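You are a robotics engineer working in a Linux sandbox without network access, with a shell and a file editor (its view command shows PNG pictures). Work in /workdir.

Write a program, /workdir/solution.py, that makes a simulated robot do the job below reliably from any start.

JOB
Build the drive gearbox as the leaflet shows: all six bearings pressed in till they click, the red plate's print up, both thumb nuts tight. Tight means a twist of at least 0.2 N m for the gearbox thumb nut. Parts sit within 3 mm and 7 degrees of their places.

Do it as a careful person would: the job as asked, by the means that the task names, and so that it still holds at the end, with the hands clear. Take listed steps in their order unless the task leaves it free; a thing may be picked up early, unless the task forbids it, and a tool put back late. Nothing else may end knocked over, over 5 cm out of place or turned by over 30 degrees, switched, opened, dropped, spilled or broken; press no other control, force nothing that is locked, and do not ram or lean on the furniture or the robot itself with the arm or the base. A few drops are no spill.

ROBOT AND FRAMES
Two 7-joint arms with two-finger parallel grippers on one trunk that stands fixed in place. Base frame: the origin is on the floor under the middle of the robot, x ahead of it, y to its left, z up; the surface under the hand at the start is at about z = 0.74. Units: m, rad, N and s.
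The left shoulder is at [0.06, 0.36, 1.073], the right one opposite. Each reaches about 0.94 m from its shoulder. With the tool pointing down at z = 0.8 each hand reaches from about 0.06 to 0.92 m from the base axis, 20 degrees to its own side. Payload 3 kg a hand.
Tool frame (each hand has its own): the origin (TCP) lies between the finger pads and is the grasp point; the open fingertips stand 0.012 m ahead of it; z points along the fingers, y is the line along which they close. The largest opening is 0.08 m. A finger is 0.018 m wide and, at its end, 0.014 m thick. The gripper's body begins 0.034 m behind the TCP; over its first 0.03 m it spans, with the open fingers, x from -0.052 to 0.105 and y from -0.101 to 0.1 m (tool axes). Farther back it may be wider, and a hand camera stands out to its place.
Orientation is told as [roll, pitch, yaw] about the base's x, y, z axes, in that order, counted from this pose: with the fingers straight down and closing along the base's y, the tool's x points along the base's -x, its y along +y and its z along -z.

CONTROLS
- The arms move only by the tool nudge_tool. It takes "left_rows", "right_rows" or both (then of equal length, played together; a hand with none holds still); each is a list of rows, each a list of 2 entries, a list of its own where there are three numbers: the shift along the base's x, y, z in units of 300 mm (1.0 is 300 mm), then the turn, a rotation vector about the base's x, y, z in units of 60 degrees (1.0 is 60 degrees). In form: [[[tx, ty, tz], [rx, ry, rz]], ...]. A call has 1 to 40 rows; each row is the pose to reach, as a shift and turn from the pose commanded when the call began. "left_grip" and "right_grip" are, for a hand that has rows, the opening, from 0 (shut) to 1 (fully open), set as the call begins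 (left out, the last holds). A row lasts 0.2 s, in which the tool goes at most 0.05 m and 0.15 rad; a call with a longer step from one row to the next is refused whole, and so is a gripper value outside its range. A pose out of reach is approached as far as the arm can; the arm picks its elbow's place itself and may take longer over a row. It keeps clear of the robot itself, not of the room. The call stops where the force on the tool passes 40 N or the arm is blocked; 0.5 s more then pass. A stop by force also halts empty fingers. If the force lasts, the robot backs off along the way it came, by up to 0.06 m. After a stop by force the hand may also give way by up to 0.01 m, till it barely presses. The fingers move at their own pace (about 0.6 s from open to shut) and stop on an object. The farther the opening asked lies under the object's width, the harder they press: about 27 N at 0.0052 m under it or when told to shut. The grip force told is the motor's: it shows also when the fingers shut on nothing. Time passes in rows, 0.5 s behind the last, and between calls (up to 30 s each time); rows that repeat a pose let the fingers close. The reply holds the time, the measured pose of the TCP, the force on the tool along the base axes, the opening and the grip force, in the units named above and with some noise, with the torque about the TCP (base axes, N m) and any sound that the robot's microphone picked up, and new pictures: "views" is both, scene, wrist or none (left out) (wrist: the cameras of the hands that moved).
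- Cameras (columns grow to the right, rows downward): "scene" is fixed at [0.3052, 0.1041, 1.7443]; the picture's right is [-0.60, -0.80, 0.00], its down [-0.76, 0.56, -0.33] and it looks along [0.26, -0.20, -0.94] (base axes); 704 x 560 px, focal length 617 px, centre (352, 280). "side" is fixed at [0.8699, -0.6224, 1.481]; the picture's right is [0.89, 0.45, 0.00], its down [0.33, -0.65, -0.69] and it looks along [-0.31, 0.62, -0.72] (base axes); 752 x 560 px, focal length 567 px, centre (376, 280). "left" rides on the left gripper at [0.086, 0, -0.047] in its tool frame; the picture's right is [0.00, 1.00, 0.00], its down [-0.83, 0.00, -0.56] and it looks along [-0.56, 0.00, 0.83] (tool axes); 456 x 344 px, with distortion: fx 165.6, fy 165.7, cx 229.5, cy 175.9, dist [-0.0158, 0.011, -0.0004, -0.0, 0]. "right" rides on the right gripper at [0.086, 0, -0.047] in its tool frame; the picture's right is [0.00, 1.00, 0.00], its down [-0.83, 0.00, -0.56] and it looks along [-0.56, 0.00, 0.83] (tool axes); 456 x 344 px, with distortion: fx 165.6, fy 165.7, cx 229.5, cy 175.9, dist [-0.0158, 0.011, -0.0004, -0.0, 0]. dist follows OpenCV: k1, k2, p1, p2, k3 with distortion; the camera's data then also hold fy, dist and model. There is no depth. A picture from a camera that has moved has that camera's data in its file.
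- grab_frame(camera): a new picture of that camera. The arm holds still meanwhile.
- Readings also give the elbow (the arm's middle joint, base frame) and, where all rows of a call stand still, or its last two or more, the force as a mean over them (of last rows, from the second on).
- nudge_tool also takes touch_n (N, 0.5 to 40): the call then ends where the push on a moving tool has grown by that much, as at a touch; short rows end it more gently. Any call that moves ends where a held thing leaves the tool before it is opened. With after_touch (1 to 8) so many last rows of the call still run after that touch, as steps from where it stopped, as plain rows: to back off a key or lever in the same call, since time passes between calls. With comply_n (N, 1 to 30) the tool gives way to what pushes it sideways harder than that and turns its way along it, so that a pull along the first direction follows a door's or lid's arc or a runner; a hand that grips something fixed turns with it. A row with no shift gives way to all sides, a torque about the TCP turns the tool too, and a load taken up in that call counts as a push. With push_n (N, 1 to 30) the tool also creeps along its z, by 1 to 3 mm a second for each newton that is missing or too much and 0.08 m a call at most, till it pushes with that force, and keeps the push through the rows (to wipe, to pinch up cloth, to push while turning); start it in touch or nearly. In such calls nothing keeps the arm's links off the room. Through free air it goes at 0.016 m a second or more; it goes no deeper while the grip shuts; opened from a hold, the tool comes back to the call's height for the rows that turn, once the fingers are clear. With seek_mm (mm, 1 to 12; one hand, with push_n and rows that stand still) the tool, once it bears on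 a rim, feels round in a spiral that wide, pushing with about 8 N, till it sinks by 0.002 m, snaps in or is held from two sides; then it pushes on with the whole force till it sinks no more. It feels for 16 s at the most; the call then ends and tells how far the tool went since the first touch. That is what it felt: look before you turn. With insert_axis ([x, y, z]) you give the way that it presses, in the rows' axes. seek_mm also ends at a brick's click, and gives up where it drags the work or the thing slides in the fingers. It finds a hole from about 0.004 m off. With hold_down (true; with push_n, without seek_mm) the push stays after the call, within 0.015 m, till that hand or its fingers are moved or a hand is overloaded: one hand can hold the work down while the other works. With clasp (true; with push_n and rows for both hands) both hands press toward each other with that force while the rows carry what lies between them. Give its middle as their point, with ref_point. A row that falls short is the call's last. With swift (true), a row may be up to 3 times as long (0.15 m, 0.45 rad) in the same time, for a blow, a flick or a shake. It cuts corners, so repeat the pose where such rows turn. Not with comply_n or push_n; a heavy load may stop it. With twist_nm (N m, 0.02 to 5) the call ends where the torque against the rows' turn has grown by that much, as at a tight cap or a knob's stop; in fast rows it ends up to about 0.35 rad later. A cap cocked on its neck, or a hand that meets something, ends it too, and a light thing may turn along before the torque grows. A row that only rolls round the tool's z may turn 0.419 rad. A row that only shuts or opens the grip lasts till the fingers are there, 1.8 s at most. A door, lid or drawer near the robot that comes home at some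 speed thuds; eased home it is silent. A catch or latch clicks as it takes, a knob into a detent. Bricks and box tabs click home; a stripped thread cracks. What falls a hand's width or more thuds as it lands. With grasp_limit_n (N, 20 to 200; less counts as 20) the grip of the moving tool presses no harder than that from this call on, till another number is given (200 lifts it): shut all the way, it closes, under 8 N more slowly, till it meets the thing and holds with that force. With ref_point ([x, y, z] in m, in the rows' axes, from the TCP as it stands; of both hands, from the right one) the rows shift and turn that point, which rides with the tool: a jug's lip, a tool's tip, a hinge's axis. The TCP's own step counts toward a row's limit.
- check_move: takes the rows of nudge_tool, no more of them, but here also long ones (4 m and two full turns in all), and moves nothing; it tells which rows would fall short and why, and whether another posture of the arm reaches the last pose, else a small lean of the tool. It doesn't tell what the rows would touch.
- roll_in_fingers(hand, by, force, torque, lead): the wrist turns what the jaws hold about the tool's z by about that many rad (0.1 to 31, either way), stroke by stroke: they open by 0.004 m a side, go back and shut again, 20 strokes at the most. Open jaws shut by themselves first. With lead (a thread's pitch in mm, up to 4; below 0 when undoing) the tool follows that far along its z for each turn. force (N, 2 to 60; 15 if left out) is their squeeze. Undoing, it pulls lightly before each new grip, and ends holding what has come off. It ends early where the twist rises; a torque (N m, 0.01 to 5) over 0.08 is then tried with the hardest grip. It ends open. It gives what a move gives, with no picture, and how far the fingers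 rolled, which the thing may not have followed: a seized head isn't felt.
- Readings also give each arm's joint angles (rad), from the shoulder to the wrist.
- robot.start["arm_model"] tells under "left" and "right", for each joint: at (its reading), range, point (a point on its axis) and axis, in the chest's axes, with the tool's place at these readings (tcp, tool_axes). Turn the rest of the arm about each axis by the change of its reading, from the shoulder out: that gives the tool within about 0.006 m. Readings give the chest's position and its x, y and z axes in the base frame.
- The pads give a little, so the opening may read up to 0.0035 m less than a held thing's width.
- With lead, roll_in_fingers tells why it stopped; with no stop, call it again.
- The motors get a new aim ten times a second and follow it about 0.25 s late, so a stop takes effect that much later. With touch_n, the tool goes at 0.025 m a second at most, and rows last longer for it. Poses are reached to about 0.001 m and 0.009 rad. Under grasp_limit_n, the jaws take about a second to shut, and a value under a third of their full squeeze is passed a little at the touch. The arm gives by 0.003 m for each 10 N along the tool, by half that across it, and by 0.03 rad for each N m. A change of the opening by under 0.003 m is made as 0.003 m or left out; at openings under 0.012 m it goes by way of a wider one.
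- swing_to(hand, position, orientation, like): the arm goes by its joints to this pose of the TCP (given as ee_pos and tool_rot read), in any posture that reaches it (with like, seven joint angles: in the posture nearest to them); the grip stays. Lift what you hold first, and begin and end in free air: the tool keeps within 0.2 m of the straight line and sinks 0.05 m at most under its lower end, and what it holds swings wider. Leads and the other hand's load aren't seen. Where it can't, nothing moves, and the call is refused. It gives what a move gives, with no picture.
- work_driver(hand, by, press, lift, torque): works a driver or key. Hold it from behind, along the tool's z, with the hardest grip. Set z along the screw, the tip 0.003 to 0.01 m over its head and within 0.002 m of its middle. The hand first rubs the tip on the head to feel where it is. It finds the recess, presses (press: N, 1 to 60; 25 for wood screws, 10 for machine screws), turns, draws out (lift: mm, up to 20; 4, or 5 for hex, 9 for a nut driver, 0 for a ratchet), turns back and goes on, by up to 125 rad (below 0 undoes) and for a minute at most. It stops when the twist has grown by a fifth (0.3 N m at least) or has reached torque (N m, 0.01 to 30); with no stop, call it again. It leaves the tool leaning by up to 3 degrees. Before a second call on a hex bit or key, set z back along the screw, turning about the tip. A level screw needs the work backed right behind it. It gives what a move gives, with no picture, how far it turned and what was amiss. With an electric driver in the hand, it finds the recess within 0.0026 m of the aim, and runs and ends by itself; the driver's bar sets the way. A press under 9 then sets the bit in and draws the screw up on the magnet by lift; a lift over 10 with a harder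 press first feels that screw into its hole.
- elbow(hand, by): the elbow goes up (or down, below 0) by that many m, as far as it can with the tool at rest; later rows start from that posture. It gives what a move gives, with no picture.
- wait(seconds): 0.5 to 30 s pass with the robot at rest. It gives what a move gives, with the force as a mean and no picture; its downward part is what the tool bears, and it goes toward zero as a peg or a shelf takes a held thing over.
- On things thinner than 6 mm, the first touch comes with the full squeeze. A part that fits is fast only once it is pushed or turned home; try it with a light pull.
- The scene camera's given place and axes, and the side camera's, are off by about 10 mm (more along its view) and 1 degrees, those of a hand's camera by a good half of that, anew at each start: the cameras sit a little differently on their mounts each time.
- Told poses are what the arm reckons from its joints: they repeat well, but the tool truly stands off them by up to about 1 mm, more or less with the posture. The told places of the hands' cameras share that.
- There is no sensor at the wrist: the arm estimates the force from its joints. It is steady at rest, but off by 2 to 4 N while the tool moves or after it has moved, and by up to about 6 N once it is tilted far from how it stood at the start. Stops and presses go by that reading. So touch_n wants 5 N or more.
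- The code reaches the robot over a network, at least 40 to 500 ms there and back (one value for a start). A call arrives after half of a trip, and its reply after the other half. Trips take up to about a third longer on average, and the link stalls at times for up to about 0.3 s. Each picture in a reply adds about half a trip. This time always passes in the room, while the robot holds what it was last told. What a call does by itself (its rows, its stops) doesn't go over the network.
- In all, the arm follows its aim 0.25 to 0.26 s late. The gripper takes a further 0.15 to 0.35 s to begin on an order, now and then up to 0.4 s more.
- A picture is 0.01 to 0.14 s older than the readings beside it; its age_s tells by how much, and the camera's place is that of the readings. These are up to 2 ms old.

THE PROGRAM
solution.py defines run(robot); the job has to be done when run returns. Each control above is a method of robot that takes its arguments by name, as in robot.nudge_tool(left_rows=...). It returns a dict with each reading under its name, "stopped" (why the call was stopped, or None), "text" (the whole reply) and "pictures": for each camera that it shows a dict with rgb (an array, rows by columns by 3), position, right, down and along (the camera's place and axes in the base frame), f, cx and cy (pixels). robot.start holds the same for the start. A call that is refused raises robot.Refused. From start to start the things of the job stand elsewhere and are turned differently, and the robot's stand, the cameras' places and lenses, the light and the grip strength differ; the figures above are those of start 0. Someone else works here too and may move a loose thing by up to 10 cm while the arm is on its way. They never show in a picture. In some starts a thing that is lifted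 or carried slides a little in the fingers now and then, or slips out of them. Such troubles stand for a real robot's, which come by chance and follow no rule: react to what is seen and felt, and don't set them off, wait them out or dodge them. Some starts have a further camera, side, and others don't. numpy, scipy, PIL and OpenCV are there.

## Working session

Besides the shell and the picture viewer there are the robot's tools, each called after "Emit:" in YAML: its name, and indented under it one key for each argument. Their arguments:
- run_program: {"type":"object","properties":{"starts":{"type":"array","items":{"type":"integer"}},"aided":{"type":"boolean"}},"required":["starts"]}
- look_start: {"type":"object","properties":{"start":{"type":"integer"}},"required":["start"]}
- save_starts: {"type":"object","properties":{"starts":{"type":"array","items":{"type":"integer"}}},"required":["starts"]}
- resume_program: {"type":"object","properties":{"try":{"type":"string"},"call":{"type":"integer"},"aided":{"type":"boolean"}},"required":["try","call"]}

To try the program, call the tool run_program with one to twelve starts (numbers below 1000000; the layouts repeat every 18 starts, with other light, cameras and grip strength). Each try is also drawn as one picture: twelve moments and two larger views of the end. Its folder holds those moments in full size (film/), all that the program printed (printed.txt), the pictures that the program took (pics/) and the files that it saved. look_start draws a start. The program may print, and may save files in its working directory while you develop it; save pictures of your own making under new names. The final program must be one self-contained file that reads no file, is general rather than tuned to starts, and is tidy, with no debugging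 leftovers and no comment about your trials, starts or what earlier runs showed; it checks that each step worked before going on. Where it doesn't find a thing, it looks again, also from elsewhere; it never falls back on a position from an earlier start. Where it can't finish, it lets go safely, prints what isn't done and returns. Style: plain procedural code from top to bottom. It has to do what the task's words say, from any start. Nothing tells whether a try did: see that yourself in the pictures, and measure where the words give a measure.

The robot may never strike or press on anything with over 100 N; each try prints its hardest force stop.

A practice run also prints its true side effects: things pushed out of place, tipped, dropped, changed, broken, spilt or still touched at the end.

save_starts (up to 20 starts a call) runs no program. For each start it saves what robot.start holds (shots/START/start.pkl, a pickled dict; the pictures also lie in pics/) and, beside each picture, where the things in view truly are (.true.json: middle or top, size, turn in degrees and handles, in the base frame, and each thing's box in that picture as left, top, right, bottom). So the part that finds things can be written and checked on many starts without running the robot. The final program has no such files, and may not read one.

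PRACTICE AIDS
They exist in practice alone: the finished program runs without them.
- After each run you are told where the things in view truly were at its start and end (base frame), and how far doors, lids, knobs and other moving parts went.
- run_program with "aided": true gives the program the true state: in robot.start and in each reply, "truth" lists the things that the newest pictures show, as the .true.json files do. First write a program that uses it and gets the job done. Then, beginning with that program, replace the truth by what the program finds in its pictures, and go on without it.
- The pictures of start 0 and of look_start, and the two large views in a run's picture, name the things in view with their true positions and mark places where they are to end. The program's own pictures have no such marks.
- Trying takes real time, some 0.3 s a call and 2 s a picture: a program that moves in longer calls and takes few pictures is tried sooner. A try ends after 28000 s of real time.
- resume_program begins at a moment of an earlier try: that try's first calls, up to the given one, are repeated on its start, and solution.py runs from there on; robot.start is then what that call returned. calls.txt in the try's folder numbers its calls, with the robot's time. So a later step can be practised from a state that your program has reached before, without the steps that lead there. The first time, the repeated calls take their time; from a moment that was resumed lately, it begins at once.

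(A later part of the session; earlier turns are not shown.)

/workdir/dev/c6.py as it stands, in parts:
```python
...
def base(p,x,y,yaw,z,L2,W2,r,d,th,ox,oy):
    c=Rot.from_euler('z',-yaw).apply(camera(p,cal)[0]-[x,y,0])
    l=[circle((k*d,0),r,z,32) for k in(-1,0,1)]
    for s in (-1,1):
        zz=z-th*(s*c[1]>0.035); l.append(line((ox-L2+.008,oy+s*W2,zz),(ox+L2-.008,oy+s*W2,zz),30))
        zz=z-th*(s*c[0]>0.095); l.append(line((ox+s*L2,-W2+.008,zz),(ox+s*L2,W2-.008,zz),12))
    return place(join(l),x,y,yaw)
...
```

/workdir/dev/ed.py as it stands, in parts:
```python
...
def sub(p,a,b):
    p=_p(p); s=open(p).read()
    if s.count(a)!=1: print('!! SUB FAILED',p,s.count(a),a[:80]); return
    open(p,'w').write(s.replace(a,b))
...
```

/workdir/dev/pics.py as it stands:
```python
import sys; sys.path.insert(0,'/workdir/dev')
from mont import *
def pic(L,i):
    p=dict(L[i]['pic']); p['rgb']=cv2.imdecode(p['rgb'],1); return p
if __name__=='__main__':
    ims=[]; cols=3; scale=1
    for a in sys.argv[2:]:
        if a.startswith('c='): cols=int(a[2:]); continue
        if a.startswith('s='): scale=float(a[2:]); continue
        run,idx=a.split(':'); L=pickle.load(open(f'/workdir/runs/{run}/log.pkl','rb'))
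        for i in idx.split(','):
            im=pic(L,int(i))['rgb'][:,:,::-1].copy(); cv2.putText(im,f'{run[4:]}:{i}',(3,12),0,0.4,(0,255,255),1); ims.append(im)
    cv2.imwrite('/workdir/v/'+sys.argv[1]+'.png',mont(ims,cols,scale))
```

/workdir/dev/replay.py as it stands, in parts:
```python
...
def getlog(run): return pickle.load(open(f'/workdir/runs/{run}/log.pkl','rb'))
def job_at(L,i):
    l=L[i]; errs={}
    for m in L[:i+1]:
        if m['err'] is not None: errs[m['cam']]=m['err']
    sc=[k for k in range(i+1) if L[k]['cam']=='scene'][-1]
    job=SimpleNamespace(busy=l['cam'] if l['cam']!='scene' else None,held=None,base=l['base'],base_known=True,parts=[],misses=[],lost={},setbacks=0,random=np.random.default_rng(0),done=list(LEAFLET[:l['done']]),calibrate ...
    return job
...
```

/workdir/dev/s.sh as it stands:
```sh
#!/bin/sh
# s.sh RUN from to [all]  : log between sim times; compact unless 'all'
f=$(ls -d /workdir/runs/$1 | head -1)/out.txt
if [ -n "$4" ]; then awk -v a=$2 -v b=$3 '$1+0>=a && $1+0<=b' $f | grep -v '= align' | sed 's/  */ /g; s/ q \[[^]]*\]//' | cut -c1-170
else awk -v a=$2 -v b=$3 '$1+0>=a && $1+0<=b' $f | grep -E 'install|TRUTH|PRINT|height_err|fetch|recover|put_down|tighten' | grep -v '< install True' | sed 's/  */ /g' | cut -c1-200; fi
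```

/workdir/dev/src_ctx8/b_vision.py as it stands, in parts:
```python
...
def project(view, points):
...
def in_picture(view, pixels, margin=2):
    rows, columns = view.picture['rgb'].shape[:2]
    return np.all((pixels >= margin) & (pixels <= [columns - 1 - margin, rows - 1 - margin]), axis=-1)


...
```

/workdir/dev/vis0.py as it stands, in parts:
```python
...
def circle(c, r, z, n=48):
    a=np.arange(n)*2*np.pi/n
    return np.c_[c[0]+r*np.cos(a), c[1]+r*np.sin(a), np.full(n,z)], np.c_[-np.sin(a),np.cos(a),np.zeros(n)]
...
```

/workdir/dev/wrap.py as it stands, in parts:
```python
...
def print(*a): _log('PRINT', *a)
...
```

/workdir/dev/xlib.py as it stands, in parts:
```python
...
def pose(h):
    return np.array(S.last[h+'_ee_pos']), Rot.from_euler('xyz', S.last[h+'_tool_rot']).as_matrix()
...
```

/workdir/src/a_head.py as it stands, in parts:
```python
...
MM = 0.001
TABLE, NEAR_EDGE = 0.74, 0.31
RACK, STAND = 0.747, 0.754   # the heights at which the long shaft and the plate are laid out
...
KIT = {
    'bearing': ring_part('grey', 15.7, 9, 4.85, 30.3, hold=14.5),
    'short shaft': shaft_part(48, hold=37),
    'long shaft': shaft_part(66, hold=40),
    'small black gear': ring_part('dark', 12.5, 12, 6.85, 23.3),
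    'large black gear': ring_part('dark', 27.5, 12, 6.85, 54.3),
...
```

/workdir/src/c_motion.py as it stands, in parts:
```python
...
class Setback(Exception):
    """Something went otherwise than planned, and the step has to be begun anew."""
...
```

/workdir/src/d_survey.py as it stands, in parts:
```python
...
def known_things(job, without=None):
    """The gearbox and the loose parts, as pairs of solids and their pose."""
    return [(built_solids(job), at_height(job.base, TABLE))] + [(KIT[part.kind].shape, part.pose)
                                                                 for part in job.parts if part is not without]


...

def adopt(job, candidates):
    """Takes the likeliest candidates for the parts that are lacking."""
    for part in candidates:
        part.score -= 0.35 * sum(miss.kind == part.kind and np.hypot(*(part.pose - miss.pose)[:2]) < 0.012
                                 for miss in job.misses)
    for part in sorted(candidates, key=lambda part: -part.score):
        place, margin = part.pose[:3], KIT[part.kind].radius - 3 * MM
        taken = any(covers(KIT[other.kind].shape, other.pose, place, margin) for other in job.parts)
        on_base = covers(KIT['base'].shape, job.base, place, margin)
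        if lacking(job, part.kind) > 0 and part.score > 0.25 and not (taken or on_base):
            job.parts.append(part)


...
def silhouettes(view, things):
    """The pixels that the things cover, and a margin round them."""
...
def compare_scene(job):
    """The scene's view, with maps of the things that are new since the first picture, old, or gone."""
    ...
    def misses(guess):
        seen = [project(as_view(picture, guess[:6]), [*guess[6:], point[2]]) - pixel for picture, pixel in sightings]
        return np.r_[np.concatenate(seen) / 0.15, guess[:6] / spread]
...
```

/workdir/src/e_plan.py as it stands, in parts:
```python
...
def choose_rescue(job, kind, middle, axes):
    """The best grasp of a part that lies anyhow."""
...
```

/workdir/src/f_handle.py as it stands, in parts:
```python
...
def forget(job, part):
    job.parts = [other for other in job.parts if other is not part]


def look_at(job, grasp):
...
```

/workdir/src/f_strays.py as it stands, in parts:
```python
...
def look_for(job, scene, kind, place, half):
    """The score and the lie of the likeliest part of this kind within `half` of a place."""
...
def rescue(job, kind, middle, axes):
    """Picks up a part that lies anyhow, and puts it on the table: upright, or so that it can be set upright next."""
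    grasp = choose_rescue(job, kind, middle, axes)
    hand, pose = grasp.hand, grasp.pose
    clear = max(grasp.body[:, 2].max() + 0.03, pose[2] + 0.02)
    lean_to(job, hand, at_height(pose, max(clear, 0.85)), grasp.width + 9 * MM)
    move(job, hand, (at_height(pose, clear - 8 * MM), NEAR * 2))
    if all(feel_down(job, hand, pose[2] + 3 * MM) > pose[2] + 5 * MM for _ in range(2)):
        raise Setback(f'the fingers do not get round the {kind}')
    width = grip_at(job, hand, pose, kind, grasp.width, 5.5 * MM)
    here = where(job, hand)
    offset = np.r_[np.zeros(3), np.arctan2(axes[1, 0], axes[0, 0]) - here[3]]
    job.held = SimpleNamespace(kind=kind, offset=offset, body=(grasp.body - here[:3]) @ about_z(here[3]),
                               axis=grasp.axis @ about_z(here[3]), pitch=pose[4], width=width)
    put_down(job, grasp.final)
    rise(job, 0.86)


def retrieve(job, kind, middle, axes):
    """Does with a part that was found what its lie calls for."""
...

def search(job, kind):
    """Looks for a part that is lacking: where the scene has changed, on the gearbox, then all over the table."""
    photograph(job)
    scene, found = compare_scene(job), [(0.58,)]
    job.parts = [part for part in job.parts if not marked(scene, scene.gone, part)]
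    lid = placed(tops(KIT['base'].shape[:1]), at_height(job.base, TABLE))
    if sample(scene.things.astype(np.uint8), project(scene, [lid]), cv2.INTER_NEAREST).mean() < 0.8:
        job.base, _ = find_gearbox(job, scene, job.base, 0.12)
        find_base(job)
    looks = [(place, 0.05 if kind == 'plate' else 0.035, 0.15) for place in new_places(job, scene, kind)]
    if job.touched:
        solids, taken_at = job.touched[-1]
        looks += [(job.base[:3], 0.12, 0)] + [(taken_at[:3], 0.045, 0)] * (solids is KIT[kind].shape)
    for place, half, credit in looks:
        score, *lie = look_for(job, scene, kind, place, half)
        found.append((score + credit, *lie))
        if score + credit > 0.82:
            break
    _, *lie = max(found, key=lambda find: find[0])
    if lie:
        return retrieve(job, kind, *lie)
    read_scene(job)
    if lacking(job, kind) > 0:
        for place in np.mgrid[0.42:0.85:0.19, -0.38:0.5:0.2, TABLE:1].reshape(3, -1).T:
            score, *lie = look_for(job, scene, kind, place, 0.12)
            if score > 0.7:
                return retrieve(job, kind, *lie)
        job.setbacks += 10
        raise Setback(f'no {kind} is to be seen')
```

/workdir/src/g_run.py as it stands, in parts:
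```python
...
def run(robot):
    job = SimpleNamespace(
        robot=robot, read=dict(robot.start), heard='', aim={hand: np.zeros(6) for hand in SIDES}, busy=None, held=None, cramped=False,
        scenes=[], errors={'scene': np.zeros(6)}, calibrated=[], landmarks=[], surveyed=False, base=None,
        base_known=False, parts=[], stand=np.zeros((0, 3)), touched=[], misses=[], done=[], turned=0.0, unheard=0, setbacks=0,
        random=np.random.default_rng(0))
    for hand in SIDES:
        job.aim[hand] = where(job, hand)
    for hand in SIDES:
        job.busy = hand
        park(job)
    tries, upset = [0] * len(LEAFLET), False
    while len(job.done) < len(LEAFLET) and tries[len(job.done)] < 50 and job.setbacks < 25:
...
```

```bash
cd /workdir; cat src/b_wander.py; cat dev/wrap.py | head -90
```

```text
# ---------------------------------------------------------------- seeing a part that has fallen
# Things are pairs of solids and their pose. A lie is the middle of a part and the matrix of its axes.

def part_model(kit):
    """A part about its middle: its rims, the flanks of its outline, and points on its skin.

    A rim point has its direction and the normals of its two faces, a point of the skin its normal.
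    """
    solids, rims, skin = kit.shape[kit.shape[:, 6] > kit.shape[:, 5]], [], []
    for row in kit.shape:
        solid, ring = row[6] > row[5], list(zip(*rim(row)))
        for z, up in ((row[6], 1), (row[5] * solid, -1)):
            if not any(other[4] > row[4] and other[5] < z + up * 0.1 * MM < other[6] for other in solids):
                overhang = max((other[4] - row[4]) / max(abs(other[5:] - z).min(), MM) for other in solids) * solid
                rims += [[*point, z, -normal[1], normal[0], 0, *normal * solid, up * overhang, 0, 0, up]
                         for point, normal in ring[::2 if solid else 3]]
                skin += [[*point - normal * min(2 * MM, row[4] / 4), z, 0, 0, up] for point, normal in ring[::3] if solid]
        for z in np.arange(row[5] + 2 * MM, row[6] - MM, 5 * MM):
            skin += [[*point, z, *normal, 0] for point, normal in ring[::1 + len(ring) // 13]]
    flanks = [[side * row[4], z - kit.height / 2] for row in solids if row[2] == 0
              for z in np.arange(row[5] + MM, row[6], 1.5 * MM) for side in (-1, 1)]
    rims, skin = np.array(rims, np.float32).reshape(-1, 4, 3), np.array(skin, np.float32).reshape(-1, 2, 3)
    rims[:, 0, 2] -= kit.height / 2
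    skin[:, 0, 2] -= kit.height / 2
    return SimpleNamespace(rims=rims, flanks=np.array(flanks, np.float32).reshape(-1, 2),
                           skin=np.random.default_rng(0).permutation(skin))


def evidence(view, colour, things):
    """The edges and the colour in a picture that known things don't explain, and those things' heights."""
    ceiling, labels = np.full(view.hand.shape, TABLE - 0.01, np.float32), np.zeros(view.hand.shape, np.int32)
    explained = np.zeros(view.hand.shape, np.uint8)
    rows = [(row, pose) for solids, pose in things for row in solids]
    slices = [(z + pose[2], label, placed(np.insert(rim(row)[0], 2, z, axis=1), pose))
              for label, (row, pose) in enumerate(rows, 1) for z in np.arange(row[6], row[5], -2 * MM)]
    for z, label, points in sorted(slices, key=lambda piece: piece[0]):
        if ((points - view.eye) @ view.axes[:, 2]).min() > 0.01:
            outline = cv2.convexHull(project(view, points).round().astype(np.int32))
            cv2.fillConvexPoly(ceiling, outline, z)
            cv2.fillConvexPoly(labels, outline, label)
    for solids, pose in things:
        eye = (view.eye - pose[:3]) @ about_z(pose[3])
        points, _ = contours(solids, eye)
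        pixels = project(view, placed(points[~hidden(points, eye, solids)], pose))
        explained[tuple(pixels[in_picture(view, pixels)].round().astype(int).T[::-1])] = 1
    unexplained = 1 - cv2.dilate(explained, np.ones((5, 5)))
    layers = edges(view).reshape(8, *view.hand.shape)
    soft, sharp = (np.vstack([(cv2.GaussianBlur(layer, (0, 0), size) - cv2.GaussianBlur(layer, (0, 0), 2.5 + size))
                              * unexplained for layer in layers]) * gain for size, gain in ((1.5, 2.0), (0.3, 1.0)))
    tint = colour_maps(tones(view), view.hand == 0)[colour]
    labels = np.where(labels > 0, labels, ndimage.maximum_filter(labels, 5))
    for label in np.unique(labels[labels > 0]):
        own = tones(view)[labels == label]
        tint[labels == label] *= ramp(np.linalg.norm(own - np.median(own, axis=0), axis=1), 0.2, 0.4)
    ceiling[view.hand > 0] = ceiling[[0, -1]] = ceiling[:, [0, -1]] = 2
    return SimpleNamespace(view=view, soft=soft, sharp=sharp, ceiling=ceiling, tint=tint)


def in_sight(sight, points):
    """The pixels of the points, and which of them no known thing hides."""
    pixels = project(sight.view, points)
    return pixels, sample(sight.ceiling, pixels, cv2.INTER_NEAREST) < points[..., 2] + 2 * MM


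def colour_support(sights, skin, middles, axes):
    """For each lie of a part, how much of its upper side shows its colour."""
    turned = axes.transpose(0, 2, 1)
    points, normals = middles[:, None] + skin[:, 0] @ turned, skin[:, 1] @ turned
    upper, total, weight = normals[..., 2] > 0.3, 0, 0
    for sight in sights:
        pixels, shown = in_sight(sight, points)
        shown &= upper & ((normals @ (sight.view.eye - middles)[..., None])[..., 0] > 0.03)
        total, weight = total + (sample(sight.tint, pixels) * shown).sum(axis=1), weight + shown.sum(axis=1)
    return total / np.maximum(weight, 0.4 * len(sights) * np.maximum(upper.sum(axis=1), 2))


def edge_support(sights, rims, flanks, middles, axes, sharp):
    """For each lie of a part, how strong the edges are along its contours."""
    turned, total, weight = axes.transpose(0, 2, 1), 0, 0
    along = np.concatenate([rims[:, 1] @ turned, np.repeat(turned[:, 2:], len(flanks), axis=1)], axis=1)
    for sight in sights:
        toward = (sight.view.eye - middles)[:, None] @ axes
        across = np.cross([0, 0, 1], toward) / np.hypot(toward[..., :1], toward[..., 1:2] + 1e-9)
        sides = across * flanks[:, :1] + flanks[:, 1:] * [0, 0, 1]
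        points = middles[:, None] + np.concatenate([rims[:, 0] @ turned, sides @ turned], axis=1)
        pixels, shown = in_sight(sight, points)
        shown[:, :len(rims)] &= np.maximum(toward[:, 0] @ rims[:, 2].T, toward[:, 0] @ rims[:, 3].T) > 0
        dx, dy = np.moveaxis(project(sight.view, points + MM * along) - pixels, -1, 0)
        pixels[..., 1] += np.round(np.arctan2(dx, -dy) * 8 / np.pi) % 8 * len(sight.ceiling)
        total += (sample(sight.sharp if sharp else sight.soft, pixels) * shown).sum(axis=1)
        weight += shown.sum(axis=1)
    return total / np.maximum(weight, 0.25 * len(sights) * (len(rims) + len(flanks)))


def find_lie(views, scene, kind, things, middle, half, place):
    """The score and the likeliest lie of a part within `half` of `middle`, on the table or on known things.

    `place` is the pose of the part's seat in the gearbox, into which it may have sunk.
    """
    kit, random, step = KIT[kind], np.random.default_rng(0), 1.5 * MM
    model, sights = part_model(kit), [evidence(view, kit.colour, things) for view in views]
    size = max(kit.shape[:, 2:5].sum(axis=1).max(), kit.height / 2)
    reach = half + size + 0.01
    cells = np.moveaxis(np.mgrid[-reach:reach:step, -reach:reach:step, 0:1][..., 0], 0, -1) + [*middle[:2], 0]
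    ground = np.full(cells.shape[:2], TABLE, np.float32)
    for solids, pose in things:
        x, y, _ = np.moveaxis((cells - pose[:3]) @ about_z(pose[3]), -1, 0)
        for row in solids[solids[:, 6] > solids[:, 5]]:
            ground = np.maximum(ground, np.where(outside(row, x, y) < 0, np.float32(pose[2] + row[6]), 0))
    pit = np.where(covers(kit.shape, place, cells, 2 * MM), np.minimum(ground, np.float32(place[2])), ground)
    pit = cv2.erode(pit, np.ones((3, 3)))
    hull = model.rims[model.rims[:, 2].any(axis=1), 0][::3]
    levers = np.array([0.03, size, size]) if kind == 'plate' else size / 1.5

    def over(heights, middles, axes):
        points = middles[:, None] + hull @ axes.transpose(0, 2, 1)
        under = sample(heights, (points - cells[0, 0])[..., 1::-1] / step, cv2.INTER_NEAREST)
        return (points[..., 2] - under).min(axis=1)

    def looks(middles, axes, count):
        """The part's colour speaks for a lie; that the scene always showed a thing there speaks against it."""
        points = middles[:, None] + model.skin[:20, 0] @ axes.transpose(0, 2, 1)
        old = sample(scene.old, project(scene, points)).mean(axis=1) * np.where(abs(axes[:, 2, 2]) > 0.98, 0.4, 1.4)
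        return colour_support(sights, model.skin[:count], middles, axes) - old - (middles[:, 0] < NEAR_EDGE)

    def rate(middles, axes, count, sharp):
        every = 1 + len(model.rims) // count
        edge = edge_support(sights, model.rims[::every], model.flanks[::every | 1], middles, axes, sharp)
        sunk, afloat = ramp(over(pit, middles, axes), -1.5 * MM, -6 * MM), ramp(over(ground, middles, axes), 2 * MM, 0.02)
        return 4 * edge + 0.5 * looks(middles, axes, count) - 0.6 * sunk - 0.2 * afloat * (kind != 'plate')

    def fallen(spots):
        """Lies at these spots, turned at random and resting on the ground."""
        count = len(spots)
        tilt = np.where(random.random(count) < 0.4, random.uniform(0, np.pi / 2, count),
                        random.choice([0, 0, np.pi / 2, np.pi / 2, np.pi / 2, np.pi], count))
        heading, spin = random.uniform(0, 2 * np.pi, (2, count))
        axes = Rotation.from_euler('ZYZ', np.c_[heading, tilt % np.pi / 3 if kind == 'plate' else tilt, spin]).as_matrix()
        middles = np.c_[spots, np.zeros(count)]
        middles[:, 2] = -over(ground, middles, axes) - random.exponential(2 * MM, count) * (tilt % (np.pi / 2) > 0)
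        return middles, axes

    # Lies are drawn at random, then round the best so far, and the best of these climb on.
    seated = place[:3] + np.linspace([0, 0, 0], [0, 0, 0.045], 60) + [0, 0, kit.height / 2]
    found = [(seated, np.tile(about_z(place[3]), (60, 1, 1)))]
    found[0] += (rate(*found[0], 30, False),)
    spread_out = 1 + int(800 * half ** 2)
    for batch in range(spread_out + 4):
        spots = middle[:2] + random.uniform(-half, half, (6000, 2))
        if batch >= spread_out:
            middles, _, scores = map(np.concatenate, zip(*found))
            spots = random.choice(middles[np.argsort(-scores)[:300], :2], 6000) + random.normal(0, size / 4, (6000, 2))
        middles, axes = fallen(spots)
        best = np.argsort(-looks(middles, axes, 20) - 0.2 * random.random(6000))[:1000]
        found.append((middles[best], axes[best], rate(middles[best], axes[best], 30, False)))
    middles, axes, scores = map(np.concatenate, zip(*found))
    rounds = [(400, 8, 2.5), (200, 10, 2), (100, 12, 1.5), (60, 16, 1.5), (40, 16, 1), (30, 20, 1), (20, 24, 0.7),
              (12, 30, 0.5), (8, 40, 0.4), (5, 60, 0.25), (3, 80, 0.15)]
    if kind == 'plate':
        rounds = [(200, 10, 12), (100, 16, 9), (60, 20, 7), (60, 20, 5), (60, 20, 4)] + sorted(2 * rounds[3:])[::-1]
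    for keep, children, spread in rounds:
        best = np.repeat(np.argsort(-scores)[:keep], children)
        shift, turn = random.normal(0, spread * MM, (2, len(best), 3)) * random.random((2, len(best), 1))
        shift[::children] = turn[::children] = shift[1::children] = turn[1::children] = 0
        turns = Rotation.from_rotvec(turn / levers).as_matrix()
        pivots = random.choice(hull, len(best))[..., None] * (kind == 'plate')
        middles = middles[best] + shift * (0.4 if kind == 'plate' else 1) + (axes[best] @ (pivots - turns @ pivots))[..., 0]
        axes = axes[best] @ turns
        axes[1::children] *= [-1, -1, 1] if kind == 'plate' else [1, -1, -1]   # the other way round
        scores = rate(middles, axes, 200 if spread < 1 else 60, spread <= 1)
        best = scores.reshape(keep, children).argmax(axis=1) + children * np.arange(keep)
        middles, axes, scores = middles[best], axes[best], scores[best]
    return float(scores.max()), middles[scores.argmax()], axes[scores.argmax()]


# ======== development logging (not part of the final program)
import pickle as _pk, functools as _ft, traceback as _tb, time as _tm
np.set_printoptions(precision=1, suppress=True, linewidth=200)
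_out = open('out.txt', 'w'); _LOG = []; _D = SimpleNamespace(job=None, depth=0, truth=None, calls=0)
_print = print
def _t(): return _D.job.read['time'] if _D.job else 0
def _log(*a): _print('%6.1f' % _t(), '  ' * _D.depth, *a, file=_out, flush=True)
def print(*a): _log('PRINT', *a)
def _f(v):
    if isinstance(v, np.ndarray): return str(v * 1000) if v.size <= 8 else 'arr'
    if isinstance(v, (tuple, list)): return '(' + ' '.join(map(_f, v[:4])) + ')'
    if isinstance(v, (float, np.floating)): return '%.4g' % v
    if isinstance(v, SimpleNamespace):
        if hasattr(v, 'robot') or hasattr(v, 'picture'): return ''
        if hasattr(v, 'spot'): return v.kind + '@' + v.spot
        if hasattr(v, 'part'): return '%s/%s%s c%.1f' % (v.part.kind, v.hand, _f(v.pose), getattr(v, 'cost', 0))
        if hasattr(v, 'final'): return '%s%s final %.2f c%.1f' % (v.hand, _f(v.pose), v.final, v.cost)
        if hasattr(v, 'kind'): return v.kind
        if hasattr(v, 'view'): return ''
    return '' if callable(v) else str(v)[:60]
def _wrap(name, before):
    fn = globals().get(name)
    if fn is None: return
    @_ft.wraps(fn)
    def w(*a, **k):
        if a and hasattr(a[0], 'robot'): _D.job = a[0]
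        if before: _log('>', name, *[_f(x) for x in a if _f(x)]); _D.depth += 1
        try: r = fn(*a, **k)
        finally: _D.depth -= before
        if name == 'find_lie': pass
        elif not before: _log('=', name, *[_f(x) for x in a if _f(x) not in ('', 'arr')], '->', _f(r))
        elif r is not None: _log('<', name, _f(r))
        j = _D.job
        if name == 'read_scene': _log('base', _f(j.base), '|', '; '.join('%s %.0f %.0f %.2f' % (p.kind, p.pose[0] * 1e3, p.pose[1] * 1e3, p.score) for p in j.parts))
        if name in ('calibrate', 'get_bearings'): _log('errors', {k: v * 1000 for k, v in j.errors.items()})
        if name == 'take': _log('offset', _f(j.held.offset), _f(j.held.width))
        if name == 'finish': _log('DONE', len(j.done), _f(a[1]), _truth(j, a[1]))
        if name == 'find_lie': a = a[1:]; r0 = r; r = (r[1], r[2], r[0]); _log('LIE', a[1], r[0] * 1e3, 'tilt %.0f head %.0f score %.2f' % (np.degrees(np.arccos(np.clip(r[1][2, 2], -1, 1))), np.degrees(np.arctan2(r[1][1, 2], r[1][0, 2])), r[2]), [(t['centre'], t['tilt'], t['yaw']) for t in _D.truth or [] if t['name'].split()[-1] == a[1].split()[-1] and np.linalg.norm(t['centre'] - r[0]) < 0.03]); _LOG[-1]['lie'] = (a[1], r); r = r0
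        if name in ('survey', 'search'): _dump()
        return r
    globals()[name] = w
def _truth(j, s):
    p = placed(s.at, j.base)
    return [(t['name'], t['centre'], t['foot_top_z'], t['yaw'], t['tilt']) for t in _D.truth or [] if np.hypot(*(t['centre'][:2] - p[:2])) < 0.012 and t['name'].split()[-1] in s.kind]
_seen = set()
def _new(l):
    key = ''.join(c for c in l if not c.isdigit()); new = key not in _seen or l.startswith('heard'); _seen.add(key); return new
_CAP = globals().get('_CAP', 1700)
def _dump(): _pk.dump(_LOG, open('log.pkl', 'wb'))
class _Robot:
    def __init__(s, r): s.r = r; s.start = r.start; s.Refused = r.Refused
    def __getattr__(s, n):
        def call(**k):
            if _t() > _CAP: raise RuntimeError('time cap')
            r = getattr(s.r, n)(**k); j = _D.job; _D.calls += 1
            if r.get('truth'): _D.truth = r['truth']
            if n == 'grab_frame':
                c = k['camera']; p = dict(r['pictures'][c]); p['rgb'] = cv2.imencode('.jpg', p['rgb'], [1, 98, cv2.IMWRITE_JPEG_SAMPLING_FACTOR, cv2.IMWRITE_JPEG_SAMPLING_FACTOR_444])[1]
                _LOG.append(dict(cam=c, pic=p, t=_t(), tag=_tb.extract_stack()[-3].name if c != 'scene' else 'scene', truth=r.get('truth'), err=j.errors.get(c), base=j.base, done=len(j.done),
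                                 held=j.held and (j.held.kind, j.held.offset.copy()), tool=where(j, c) if c != 'scene' else None, w=j.read.get(c + '_grip_width'), parts=[(q.kind, q.pose.copy()) for q in j.parts]))
                _log('# picture', len(_LOG) - 1, c, 'call', _D.calls)
            elif n in ('nudge_tool', 'swing_to', 'wait', 'roll_in_fingers'):
                h = k.get('hand') or ('left' if 'left_rows' in k else 'right' if 'right_rows' in k else j.busy)
                extra = [(l[:300] if _new(l) else l[:18]) for l in r['text'].split('\n') if not l.startswith(('left_', 'right_', 'chest', 'time:', 'left joints', 'right joints', 'stops so far'))]
                _log('.', h[0], len(k.get(h + '_rows', [])), {a: b for a, b in k.items() if a in ('touch_n', 'twist_nm', 'push_n')} or '', np.array(r[h + '_ee_pos']) * 1000, np.array(r[h + '_tool_rot']) * 1000,
                     'F', np.array(r[h + '_contact_force']), 'T%.2f w%.1f g%.0f' % (r[h + '_wrist_torque'][2], r[h + '_grip_width'] * 1000, r[h + '_gripper_force']), 'q', np.array(r[h + '_joint angles'])[[2, 4, 5, 6]], extra or '')
            return r
        return call
for _n in 'search survey read_scene calibrate get_bearings find_base look_at take put_down fetch aim_at enter slide_home press_bearing install tighten swing recover let_go look_for retrieve rescue resume finish'.split(): _wrap(_n, 1)
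for _n in 'find_part find_slab align is_seated choose choose_fetch choose_rescue free_place find_lie new_places'.split(): _wrap(_n, 0)
_run = run
def run(robot):
    try: _run(_Robot(robot))
    except Exception: _log(_tb.format_exc()); _print(_tb.format_exc()[-60:])
    finally: _log('CPU %.0f' % _tm.process_time()); _dump()
```

```bash
cd /workdir; dev/s.sh 027_start217 305 360 all | cut -c1-230; cat dev/replay.py | head -50
```

```text
 305.4 . l 1 [456.8 327.8 830. ] [ 0. 2. -1480.] F [-0.4 0.4 0.3] T-0.08 w0.0 g22 
 306.5 # picture 36 left call 161
 306.5 . l 10 [457.1 328.2 830.3] [ 0. 1. -2681.] F [-0.7 -0.7 -1.4] T-0.02 w0.0 g22 
 310.0 . l 1 [457.1 328.1 830.2] [ 0. 1. -2679.] F [-0.6 -0.8 -1.4] T-0.02 w0.0 g22 
 311.1 # picture 37 left call 164
 311.1 LIE bearing [459.3 327.6 744.3] tilt 179 head -62 score 0.86 [([0.46, 0.327, 0.745], 0, -1.0)]
 311.1 < look_for (0.8627 [459.3 327.6 744.3] arr)
 311.1 > retrieve bearing [459.3 327.6 744.3] arr
 311.1 > rescue bearing [459.3 327.6 744.3] arr
 311.1 = choose_rescue bearing [459.3 327.6 744.3] -> left[ 459.3 327.6 756.7 -2387.1 -523.6 0. ] final 1.08 c13.3
 311.1 . l 4 [458.8 327. 849.7] [ -1. 2. -2389.] F [-1.5 0.9 -1.3] T-0.33 w39.0 g0 
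 315.7 . l 5 [458.4 326.8 849.7] [ 5. -520. -2393.] F [ 1.8 0.9 -0.3] T-0.16 w39.0 g0 
 317.5 . l 5 [459. 326.8 770.5] [ 4. -520. -2393.] F [0.5 1.1 0.1] T0.05 w39.0 g0 
 319.4 . l 8 {'touch_n': 7} [458.7 326.8 759.6] [ 3. -519. -2391.] F [1.1 1.7 0.5] T0.10 w39.0 g0 
 321.8 . l 2 [458.7 326.8 759.7] [ 3. -519. -2391.] F [1.1 1.8 0.5] T0.10 w39.0 g0 
 323.0 . l 2 [458.8 326.7 757. ] [ 3. -519. -2391.] F [0.6 1.6 0.1] T0.15 w39.0 g0 
 324.3 . l 2 [458.7 326.8 757.1] [ 3. -519. -2391.] F [0.6 1.5 0.1] T0.15 w0.0 g25 
 326.1 . l 2 [458.7 326.8 757.1] [ 3. -519. -2391.] F [0.5 1.6 0.1] T0.15 w39.0 g0 
 327.8 PRINT Step 1: the bearing is not between the fingers.
 327.8 > recover
 327.8 . l 7 [459. 327.4 859.5] [ 3. -519. -2391.] F [ 1.5 -0.7 -0.5] T-0.23 w39.0 g0 
 330.0 > search bearing
 330.0 . l 4 [459.3 327.9 979.8] [ 2. -517. -2388.] F [ 1.5 -1.2 -1.6] T-0.33 w39.0 g0 
 331.6 > swing left [ 300. 530. 1000. 0. 0. 0.]
 331.6 . l 0 [ 299.9 529.8 1000.2] [ 3. -4. 3.] F [ 0.4 0. -0.9] T-0.08 w39.0 g0 
 335.5 # picture 38 scene call 176
 335.5 = new_places bearing -> ()
 335.5 > look_for bearing [690.1 119. 738.5] 0.12
 335.5 . l 14 [690.6 119. 864.6] [ 0. 5. 632.] F [-1.5 -0.1 -1.4] T-0.24 w0.0 g26 
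 340.6 . l 1 [690.1 118.8 864.6] [ -2. 5. 630.] F [-1.5 0.1 0. ] T-0.15 w0.0 g25 
 341.6 # picture 39 left call 179
 341.6 . l 10 [690.3 119.5 865.1] [ 2. 7. -573.] F [-0.7 -0.1 -1. ] T-0.07 w0.0 g25 
 345.1 . l 1 [690.3 119.4 865.1] [ 0. 5. -571.] F [-0.6 0.1 -1.1] T-0.06 w0.0 g25 
 346.1 # picture 40 left call 182
 346.1 . l 10 [690.6 118.9 864.8] [ -7. 4. -1773.] F [-0.6 2.2 0. ] T-0.19 w0.0 g24 
 349.7 . l 1 [690.6 118.7 865. ] [ -5. 3. -1771.] F [-0.7 2.1 0.1] T-0.20 w0.0 g25 
 350.8 # picture 41 left call 185
 350.8 . l 10 [690.5 119.3 864.6] [ -7. 5. -2969.] F [ 0. -0.4 -0.5] T-0.08 w0.0 g25 
 354.4 . l 1 [690.6 119.3 864.7] [ -7. 5. -2967.] F [-0.1 -0.4 -0.4] T-0.08 w0.0 g25 
 355.5 # picture 42 left call 188
 355.5 LIE bearing [671.5 162.8 765.7] tilt 105 head 98 score 0.35 []
 355.5 < look_for (0.3487 [671.5 162.8 765.7] arr)
 355.5 > look_for bearing [511.1 253.4 740. ] 0.045
 355.5 . l 6 [511.1 253.4 829.8] [ -2. 4. -2840.] F [ 0.5 -0.1 0. ] T-0.06 w0.0 g25 
# rebuild a job from a dev log at picture index i (for offline tests)
import sys,os; sys.path.insert(0,'/workdir/dev')
from pics import *
exec(''.join(open(f).read() for f in sorted(glob.glob('/workdir/src/*.py'))))
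np.set_printoptions(precision=1,suppress=True,linewidth=200)
def getlog(run): return pickle.load(open(f'/workdir/runs/{run}/log.pkl','rb'))
def job_at(L,i):
    l=L[i]; errs={}
    for m in L[:i+1]:
        if m['err'] is not None: errs[m['cam']]=m['err']
    sc=[k for k in range(i+1) if L[k]['cam']=='scene'][-1]
    job=SimpleNamespace(busy=l['cam'] if l['cam']!='scene' else None,held=None,base=l['base'],base_known=True,parts=[],misses=[],lost={},setbacks=0,random=np.random.default_rng(0),done=list(LEAFLET[:l['done']]),calibrated=['left','right'],errors=errs,aim={h:np.zeros(6) for h in SIDES},touched=[],stand=np.zeros((0,3)),scenes=[pic(L,0),pic(L,sc)])
    return job
def view_at(L,i):
    l=L[i]; v=as_view(pic(L,i),l['err'])
    if l['tool'] is not None:
        v.hand=hand_mask(v,l['tool'],l.get('w') or 0.0)
    return v
def draw(v,solids,pose,others=shape(),sc=4,half=45,centre=None):
    eye=(v.eye-pose[:3])@about_z(pose[3]); pts,_=contours(solids,eye); pts=pts[~hidden(pts,eye,np.vstack([solids,others]))]
    px=project(v,placed(pts,pose)); c=np.round(px.mean(0) if centre is None else centre).astype(int)
    im=cv2.copyMakeBorder(v.picture['rgb'],300,300,300,300,0)[c[1]+300-half:c[1]+300+half,c[0]+300-half:c[0]+300+half]
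    im=cv2.resize(im,None,fx=sc,fy=sc,interpolation=cv2.INTER_CUBIC)[...,::-1].copy()
    for p in (px-c+half+.5)*sc-.5: cv2.circle(im,(int(round(p[0])),int(round(p[1]))),0,(0,255,255),-1)
    return im
```

```bash
cd /workdir; cat > dev/t40.py <<'E'
import sys; sys.path.insert(0,'/workdir/dev')
from replay import *
run,i=sys.argv[1],int(sys.argv[2])
L=getlog(run); job=job_at(L,i)
job.parts=[SimpleNamespace(kind=k,pose=p,score=1) for k,p in L[i]['parts']]
v=compare_scene(job)
a=job.scenes[0]['rgb'].copy(); b=job.scenes[1]['rgb'].copy(); c=b.copy()
c[v.new]=(255,0,255); c[v.gone]=(0,255,255)
sil=silhouettes(v,known_things(job)); c[sil&~ndimage.binary_erosion(sil)]=(255,255,0)
for x,y in eval(sys.argv[3]):
    p=project(v,[x,y,0.745]).round().astype(int); print(p)
    for im in (a,b,c): cv2.circle(im,tuple(map(int,p)),14,(0,255,0),1)
cv2.imwrite('/workdir/v/a.png',np.hstack([b,c])[...,::-1])
E
python dev/t40.py 027_start217 38 "[(0.408,0.399),(0.459,0.327),(0.312,-0.325)]"
```

```text
[311 590]
[336 525]
[769 364]
```

View /workdir/v/a.png

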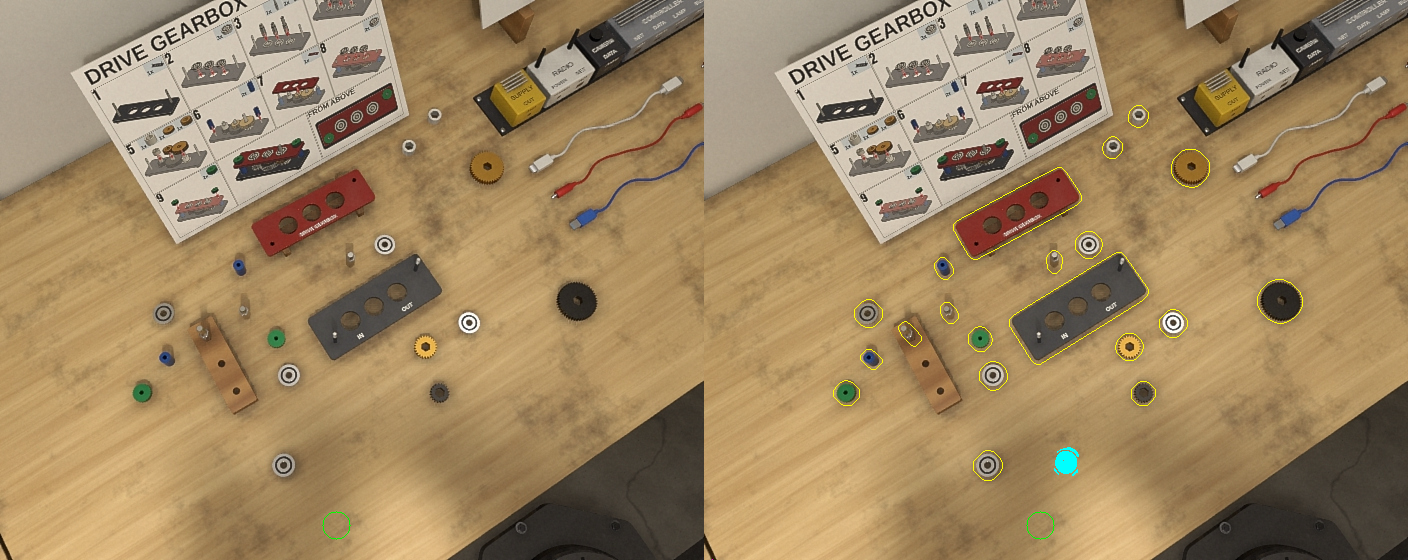

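```bash
cd /workdir; cp -r src dev/src_ctx9; cat dev/ed.py; cat > /tmp/e1.py <<'E'
exec(open('/workdir/dev/ed.py').read())
S='/workdir/src/f_strays.py'; H='/workdir/src/f_handle.py'; R='/workdir/src/g_run.py'; A_='/workdir/src/a_head.py'
sub(A_,"TABLE, NEAR_EDGE = 0.74, 0.31","TABLE, NEAR_EDGE = 0.74, 0.325")
sub(H,"""    job.parts = [other for other in job.parts if other is not part]
""","""    job.parts = [other for other in job.parts if other is not part]
    job.last_seen[part.kind] = part.pose[:3]
""")
sub(S,"""    grasp = choose_rescue(job, kind, middle, axes)
""","""    job.last_seen[kind] = middle
    job.setbacks += 0.5
    grasp = choose_rescue(job, kind, middle, axes)
""")
sub(S,"""    if job.touched:
        solids, taken_at = job.touched[-1]
        looks += [(job.base[:3], 0.12, 0)] + [(taken_at[:3], 0.045, 0)] * (solids is KIT[kind].shape)
""","""    if kind in job.last_seen:
        looks += [(job.base[:3], 0.12, 0), (job.last_seen[kind], 0.045, 0)]
""")
sub(S,"""        for place in np.mgrid[0.42:0.85:0.19, -0.38:0.5:0.2, TABLE:1].reshape(3, -1).T:
            score, *lie = look_for(job, scene, kind, place, 0.12)
            if score > 0.7:
                return retrieve(job, kind, *lie)
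        job.setbacks += 10
        raise Setback(f'no {kind} is to be seen')
""","""        sweep(job, scene, kind)
""")
sub(S,"""def search(job, kind):
    \"\"\"Looks for a part that is lacking: where the scene has changed, on the gearbox, then all over the table.\"\"\"
""","""def sweep(job, scene, kind):
    \"\"\"Looks all over the table, beginning where the part was last seen and where the scene camera can't see.\"\"\"
    places = np.mgrid[0.43:0.85:0.19, -0.4:0.5:0.2, TABLE:1].reshape(3, -1).T
    corners = places[:, None] + [[x, y, 0] for x in (-0.07, 0.07) for y in (-0.07, 0.07)]
    shown = in_picture(scene, project(scene, corners.reshape(-1, 3))).reshape(-1, 4).all(axis=1)
    distances = np.linalg.norm(places - job.last_seen.get(kind, job.base[:3]), axis=1)
    for place in places[np.argsort(distances + 0.1 * shown)]:
        score, middle, axes = look_for(job, scene, kind, place, 0.12)
        if score - 0.15 * missed(job, kind, middle) > 0.7:
            job.misses.append(SimpleNamespace(kind=kind, pose=middle))
            return retrieve(job, kind, middle, axes)
    job.setbacks += 10
    raise Setback(f'no {kind} is to be seen')


def search(job, kind):
    \"\"\"Looks for a part that is lacking: where the scene has changed, on the gearbox, then all over the table.\"\"\"
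""")
D_='/workdir/src/d_survey.py'
sub(D_,"""def adopt(job, candidates):""","""def missed(job, kind, place):
    \"\"\"How often a part of this kind was sought at this place in vain.\"\"\"
    return sum(miss.kind == kind and np.hypot(*(place[:2] - miss.pose[:2])) < 0.015 for miss in job.misses)


def adopt(job, candidates):""")
sub(D_,"""        part.score -= 0.35 * sum(miss.kind == part.kind and np.hypot(*(part.pose - miss.pose)[:2]) < 0.012
                                 for miss in job.misses)
""","""        part.score -= 0.35 * missed(job, part.kind, part.pose)
""")
sub(R,"touched=[], misses=[],","touched=[], last_seen={}, misses=[],")
E
python /tmp/e1.py; grep -n "def in_picture" -A6 src/b_vision.py; awk 'length>120{print FILENAME":"FNR": "$0}' src/*.py
```

```text
B,C,D,E_,F,G,A=['/workdir/src/'+n for n in ('b_vision.py','c_motion.py','d_survey.py','e_plan.py','f_handle.py','g_run.py','a_head.py')]
def _p(p): return p if p[0]=='/' else '/workdir/'+p
def sub(p,a,b):
    p=_p(p); s=open(p).read()
    if s.count(a)!=1: print('!! SUB FAILED',p,s.count(a),a[:80]); return
    open(p,'w').write(s.replace(a,b))
def repl(p,a,b,new):
    """replace from the start of text a up to (not including) text b; b=None: to the end"""
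    p=_p(p); s=open(p).read()
    if s.count(a)!=1 or (b and b not in s[s.index(a)+1:]): print('!! REPL FAILED',p,s.count(a),a[:80]); return
    i=s.index(a); j=s.index(b,i+1) if b else len(s); open(p,'w').write(s[:i]+new+s[j:])
26:def in_picture(view, pixels, margin=2):
27-    rows, columns = view.picture['rgb'].shape[:2]
28-    return np.all((pixels >= margin) & (pixels <= [columns - 1 - margin, rows - 1 - margin]), axis=-1)
29-
30-
31-def sample(image, pixels, method=cv2.INTER_LINEAR):
32-    return cv2.remap(image, pixels.astype(np.float32), None, method, borderMode=cv2.BORDER_REPLICATE)
src/b_wander.py:19:                 skin += [[*point - normal * min(2 * MM, row[4] / 4), z, 0, 0, up] for point, normal in ring[::3] if solid]
src/b_wander.py:131:         sunk, afloat = ramp(over(pit, middles, axes), -1.5 * MM, -6 * MM), ramp(over(ground, middles, axes), 2 * MM, 0.02)
src/b_wander.py:140:         axes = Rotation.from_euler('ZYZ', np.c_[heading, tilt % np.pi / 3 if kind == 'plate' else tilt, spin]).as_matrix()
src/b_wander.py:169:         middles = middles[best] + shift * (0.4 if kind == 'plate' else 1) + (axes[best] @ (pivots - turns @ pivots))[..., 0]
src/d_survey.py:24:     return np.vstack([job.clutter, job.stand] + [placed(tops(solids), pose) for solids, pose in known_things(job, without)])
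src/d_survey.py:107:     low = np.select([off_table, box, sheet, large, rack, small > 0, unseen], [0, 0.052, 0.02, 0.012, 0.029, 0.014, 0], -1)
src/d_survey.py:149:     changed |= silhouettes(view, job.touched) | (view.colours['thing'] > ndimage.maximum_filter(before['thing'], 3) + 0.3)
src/d_survey.py:181:     candidates = scan(view, [kind for kind in KIT if kind != 'plate' and lacking(job, kind) > 0], WORK_MIDDLE, WORK_HALF)
src/e_plan.py:175:     finishers = {other: [yaw for yaw, _ in approaches(job, next_step(job, held.kind), other)] for other in job.calibrated}
src/e_plan.py:182:         leads = np.array([yaw - job.base[3] - yaws_at(other, place, 2).mean() for other in near for yaw in finishers[other]])
src/e_plan.py:185:             cost = 3 * np.hypot(*(place - here[:2])) + 0.2 * abs(yaw - here[3]) + 8 * (not easy) + 60 * max(0.06 - gap, 0)
src/e_plan.py:187:                 options.append((cost + 40 * max(0.42 - place[0], 0) * (pitch > 0.7) + whim(job), tool([*place, z], yaw, pitch)))
src/e_plan.py:190:         if cost >= least or min(spare_reach(hand, pose), spare_reach(hand, tool(pose + [0, 0, 0.06, 0, 0, 0], 0))) < 0.02:
src/f_handle.py:7:                      for radius, first in ((1.0, 0), (1.8, 30)) for angle in np.radians(first + np.array([0, 180, 60, 240, 120, 300]))]
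src/f_handle.py:160:         settle(job, hand, at_height(pose, start) + np.r_[about_z(pose[3])[:2, :2] @ shift, 0, 0, 0, 0], within, NEAR / 2)
src/g_run.py:42:         robot=robot, read=dict(robot.start), heard='', aim={hand: np.zeros(6) for hand in SIDES}, busy=None, held=None, cramped=False,
src/g_run.py:44:         base_known=False, parts=[], stand=np.zeros((0, 3)), touched=[], last_seen={}, misses=[], done=[], turned=0.0, unheard=0, setbacks=0,
```

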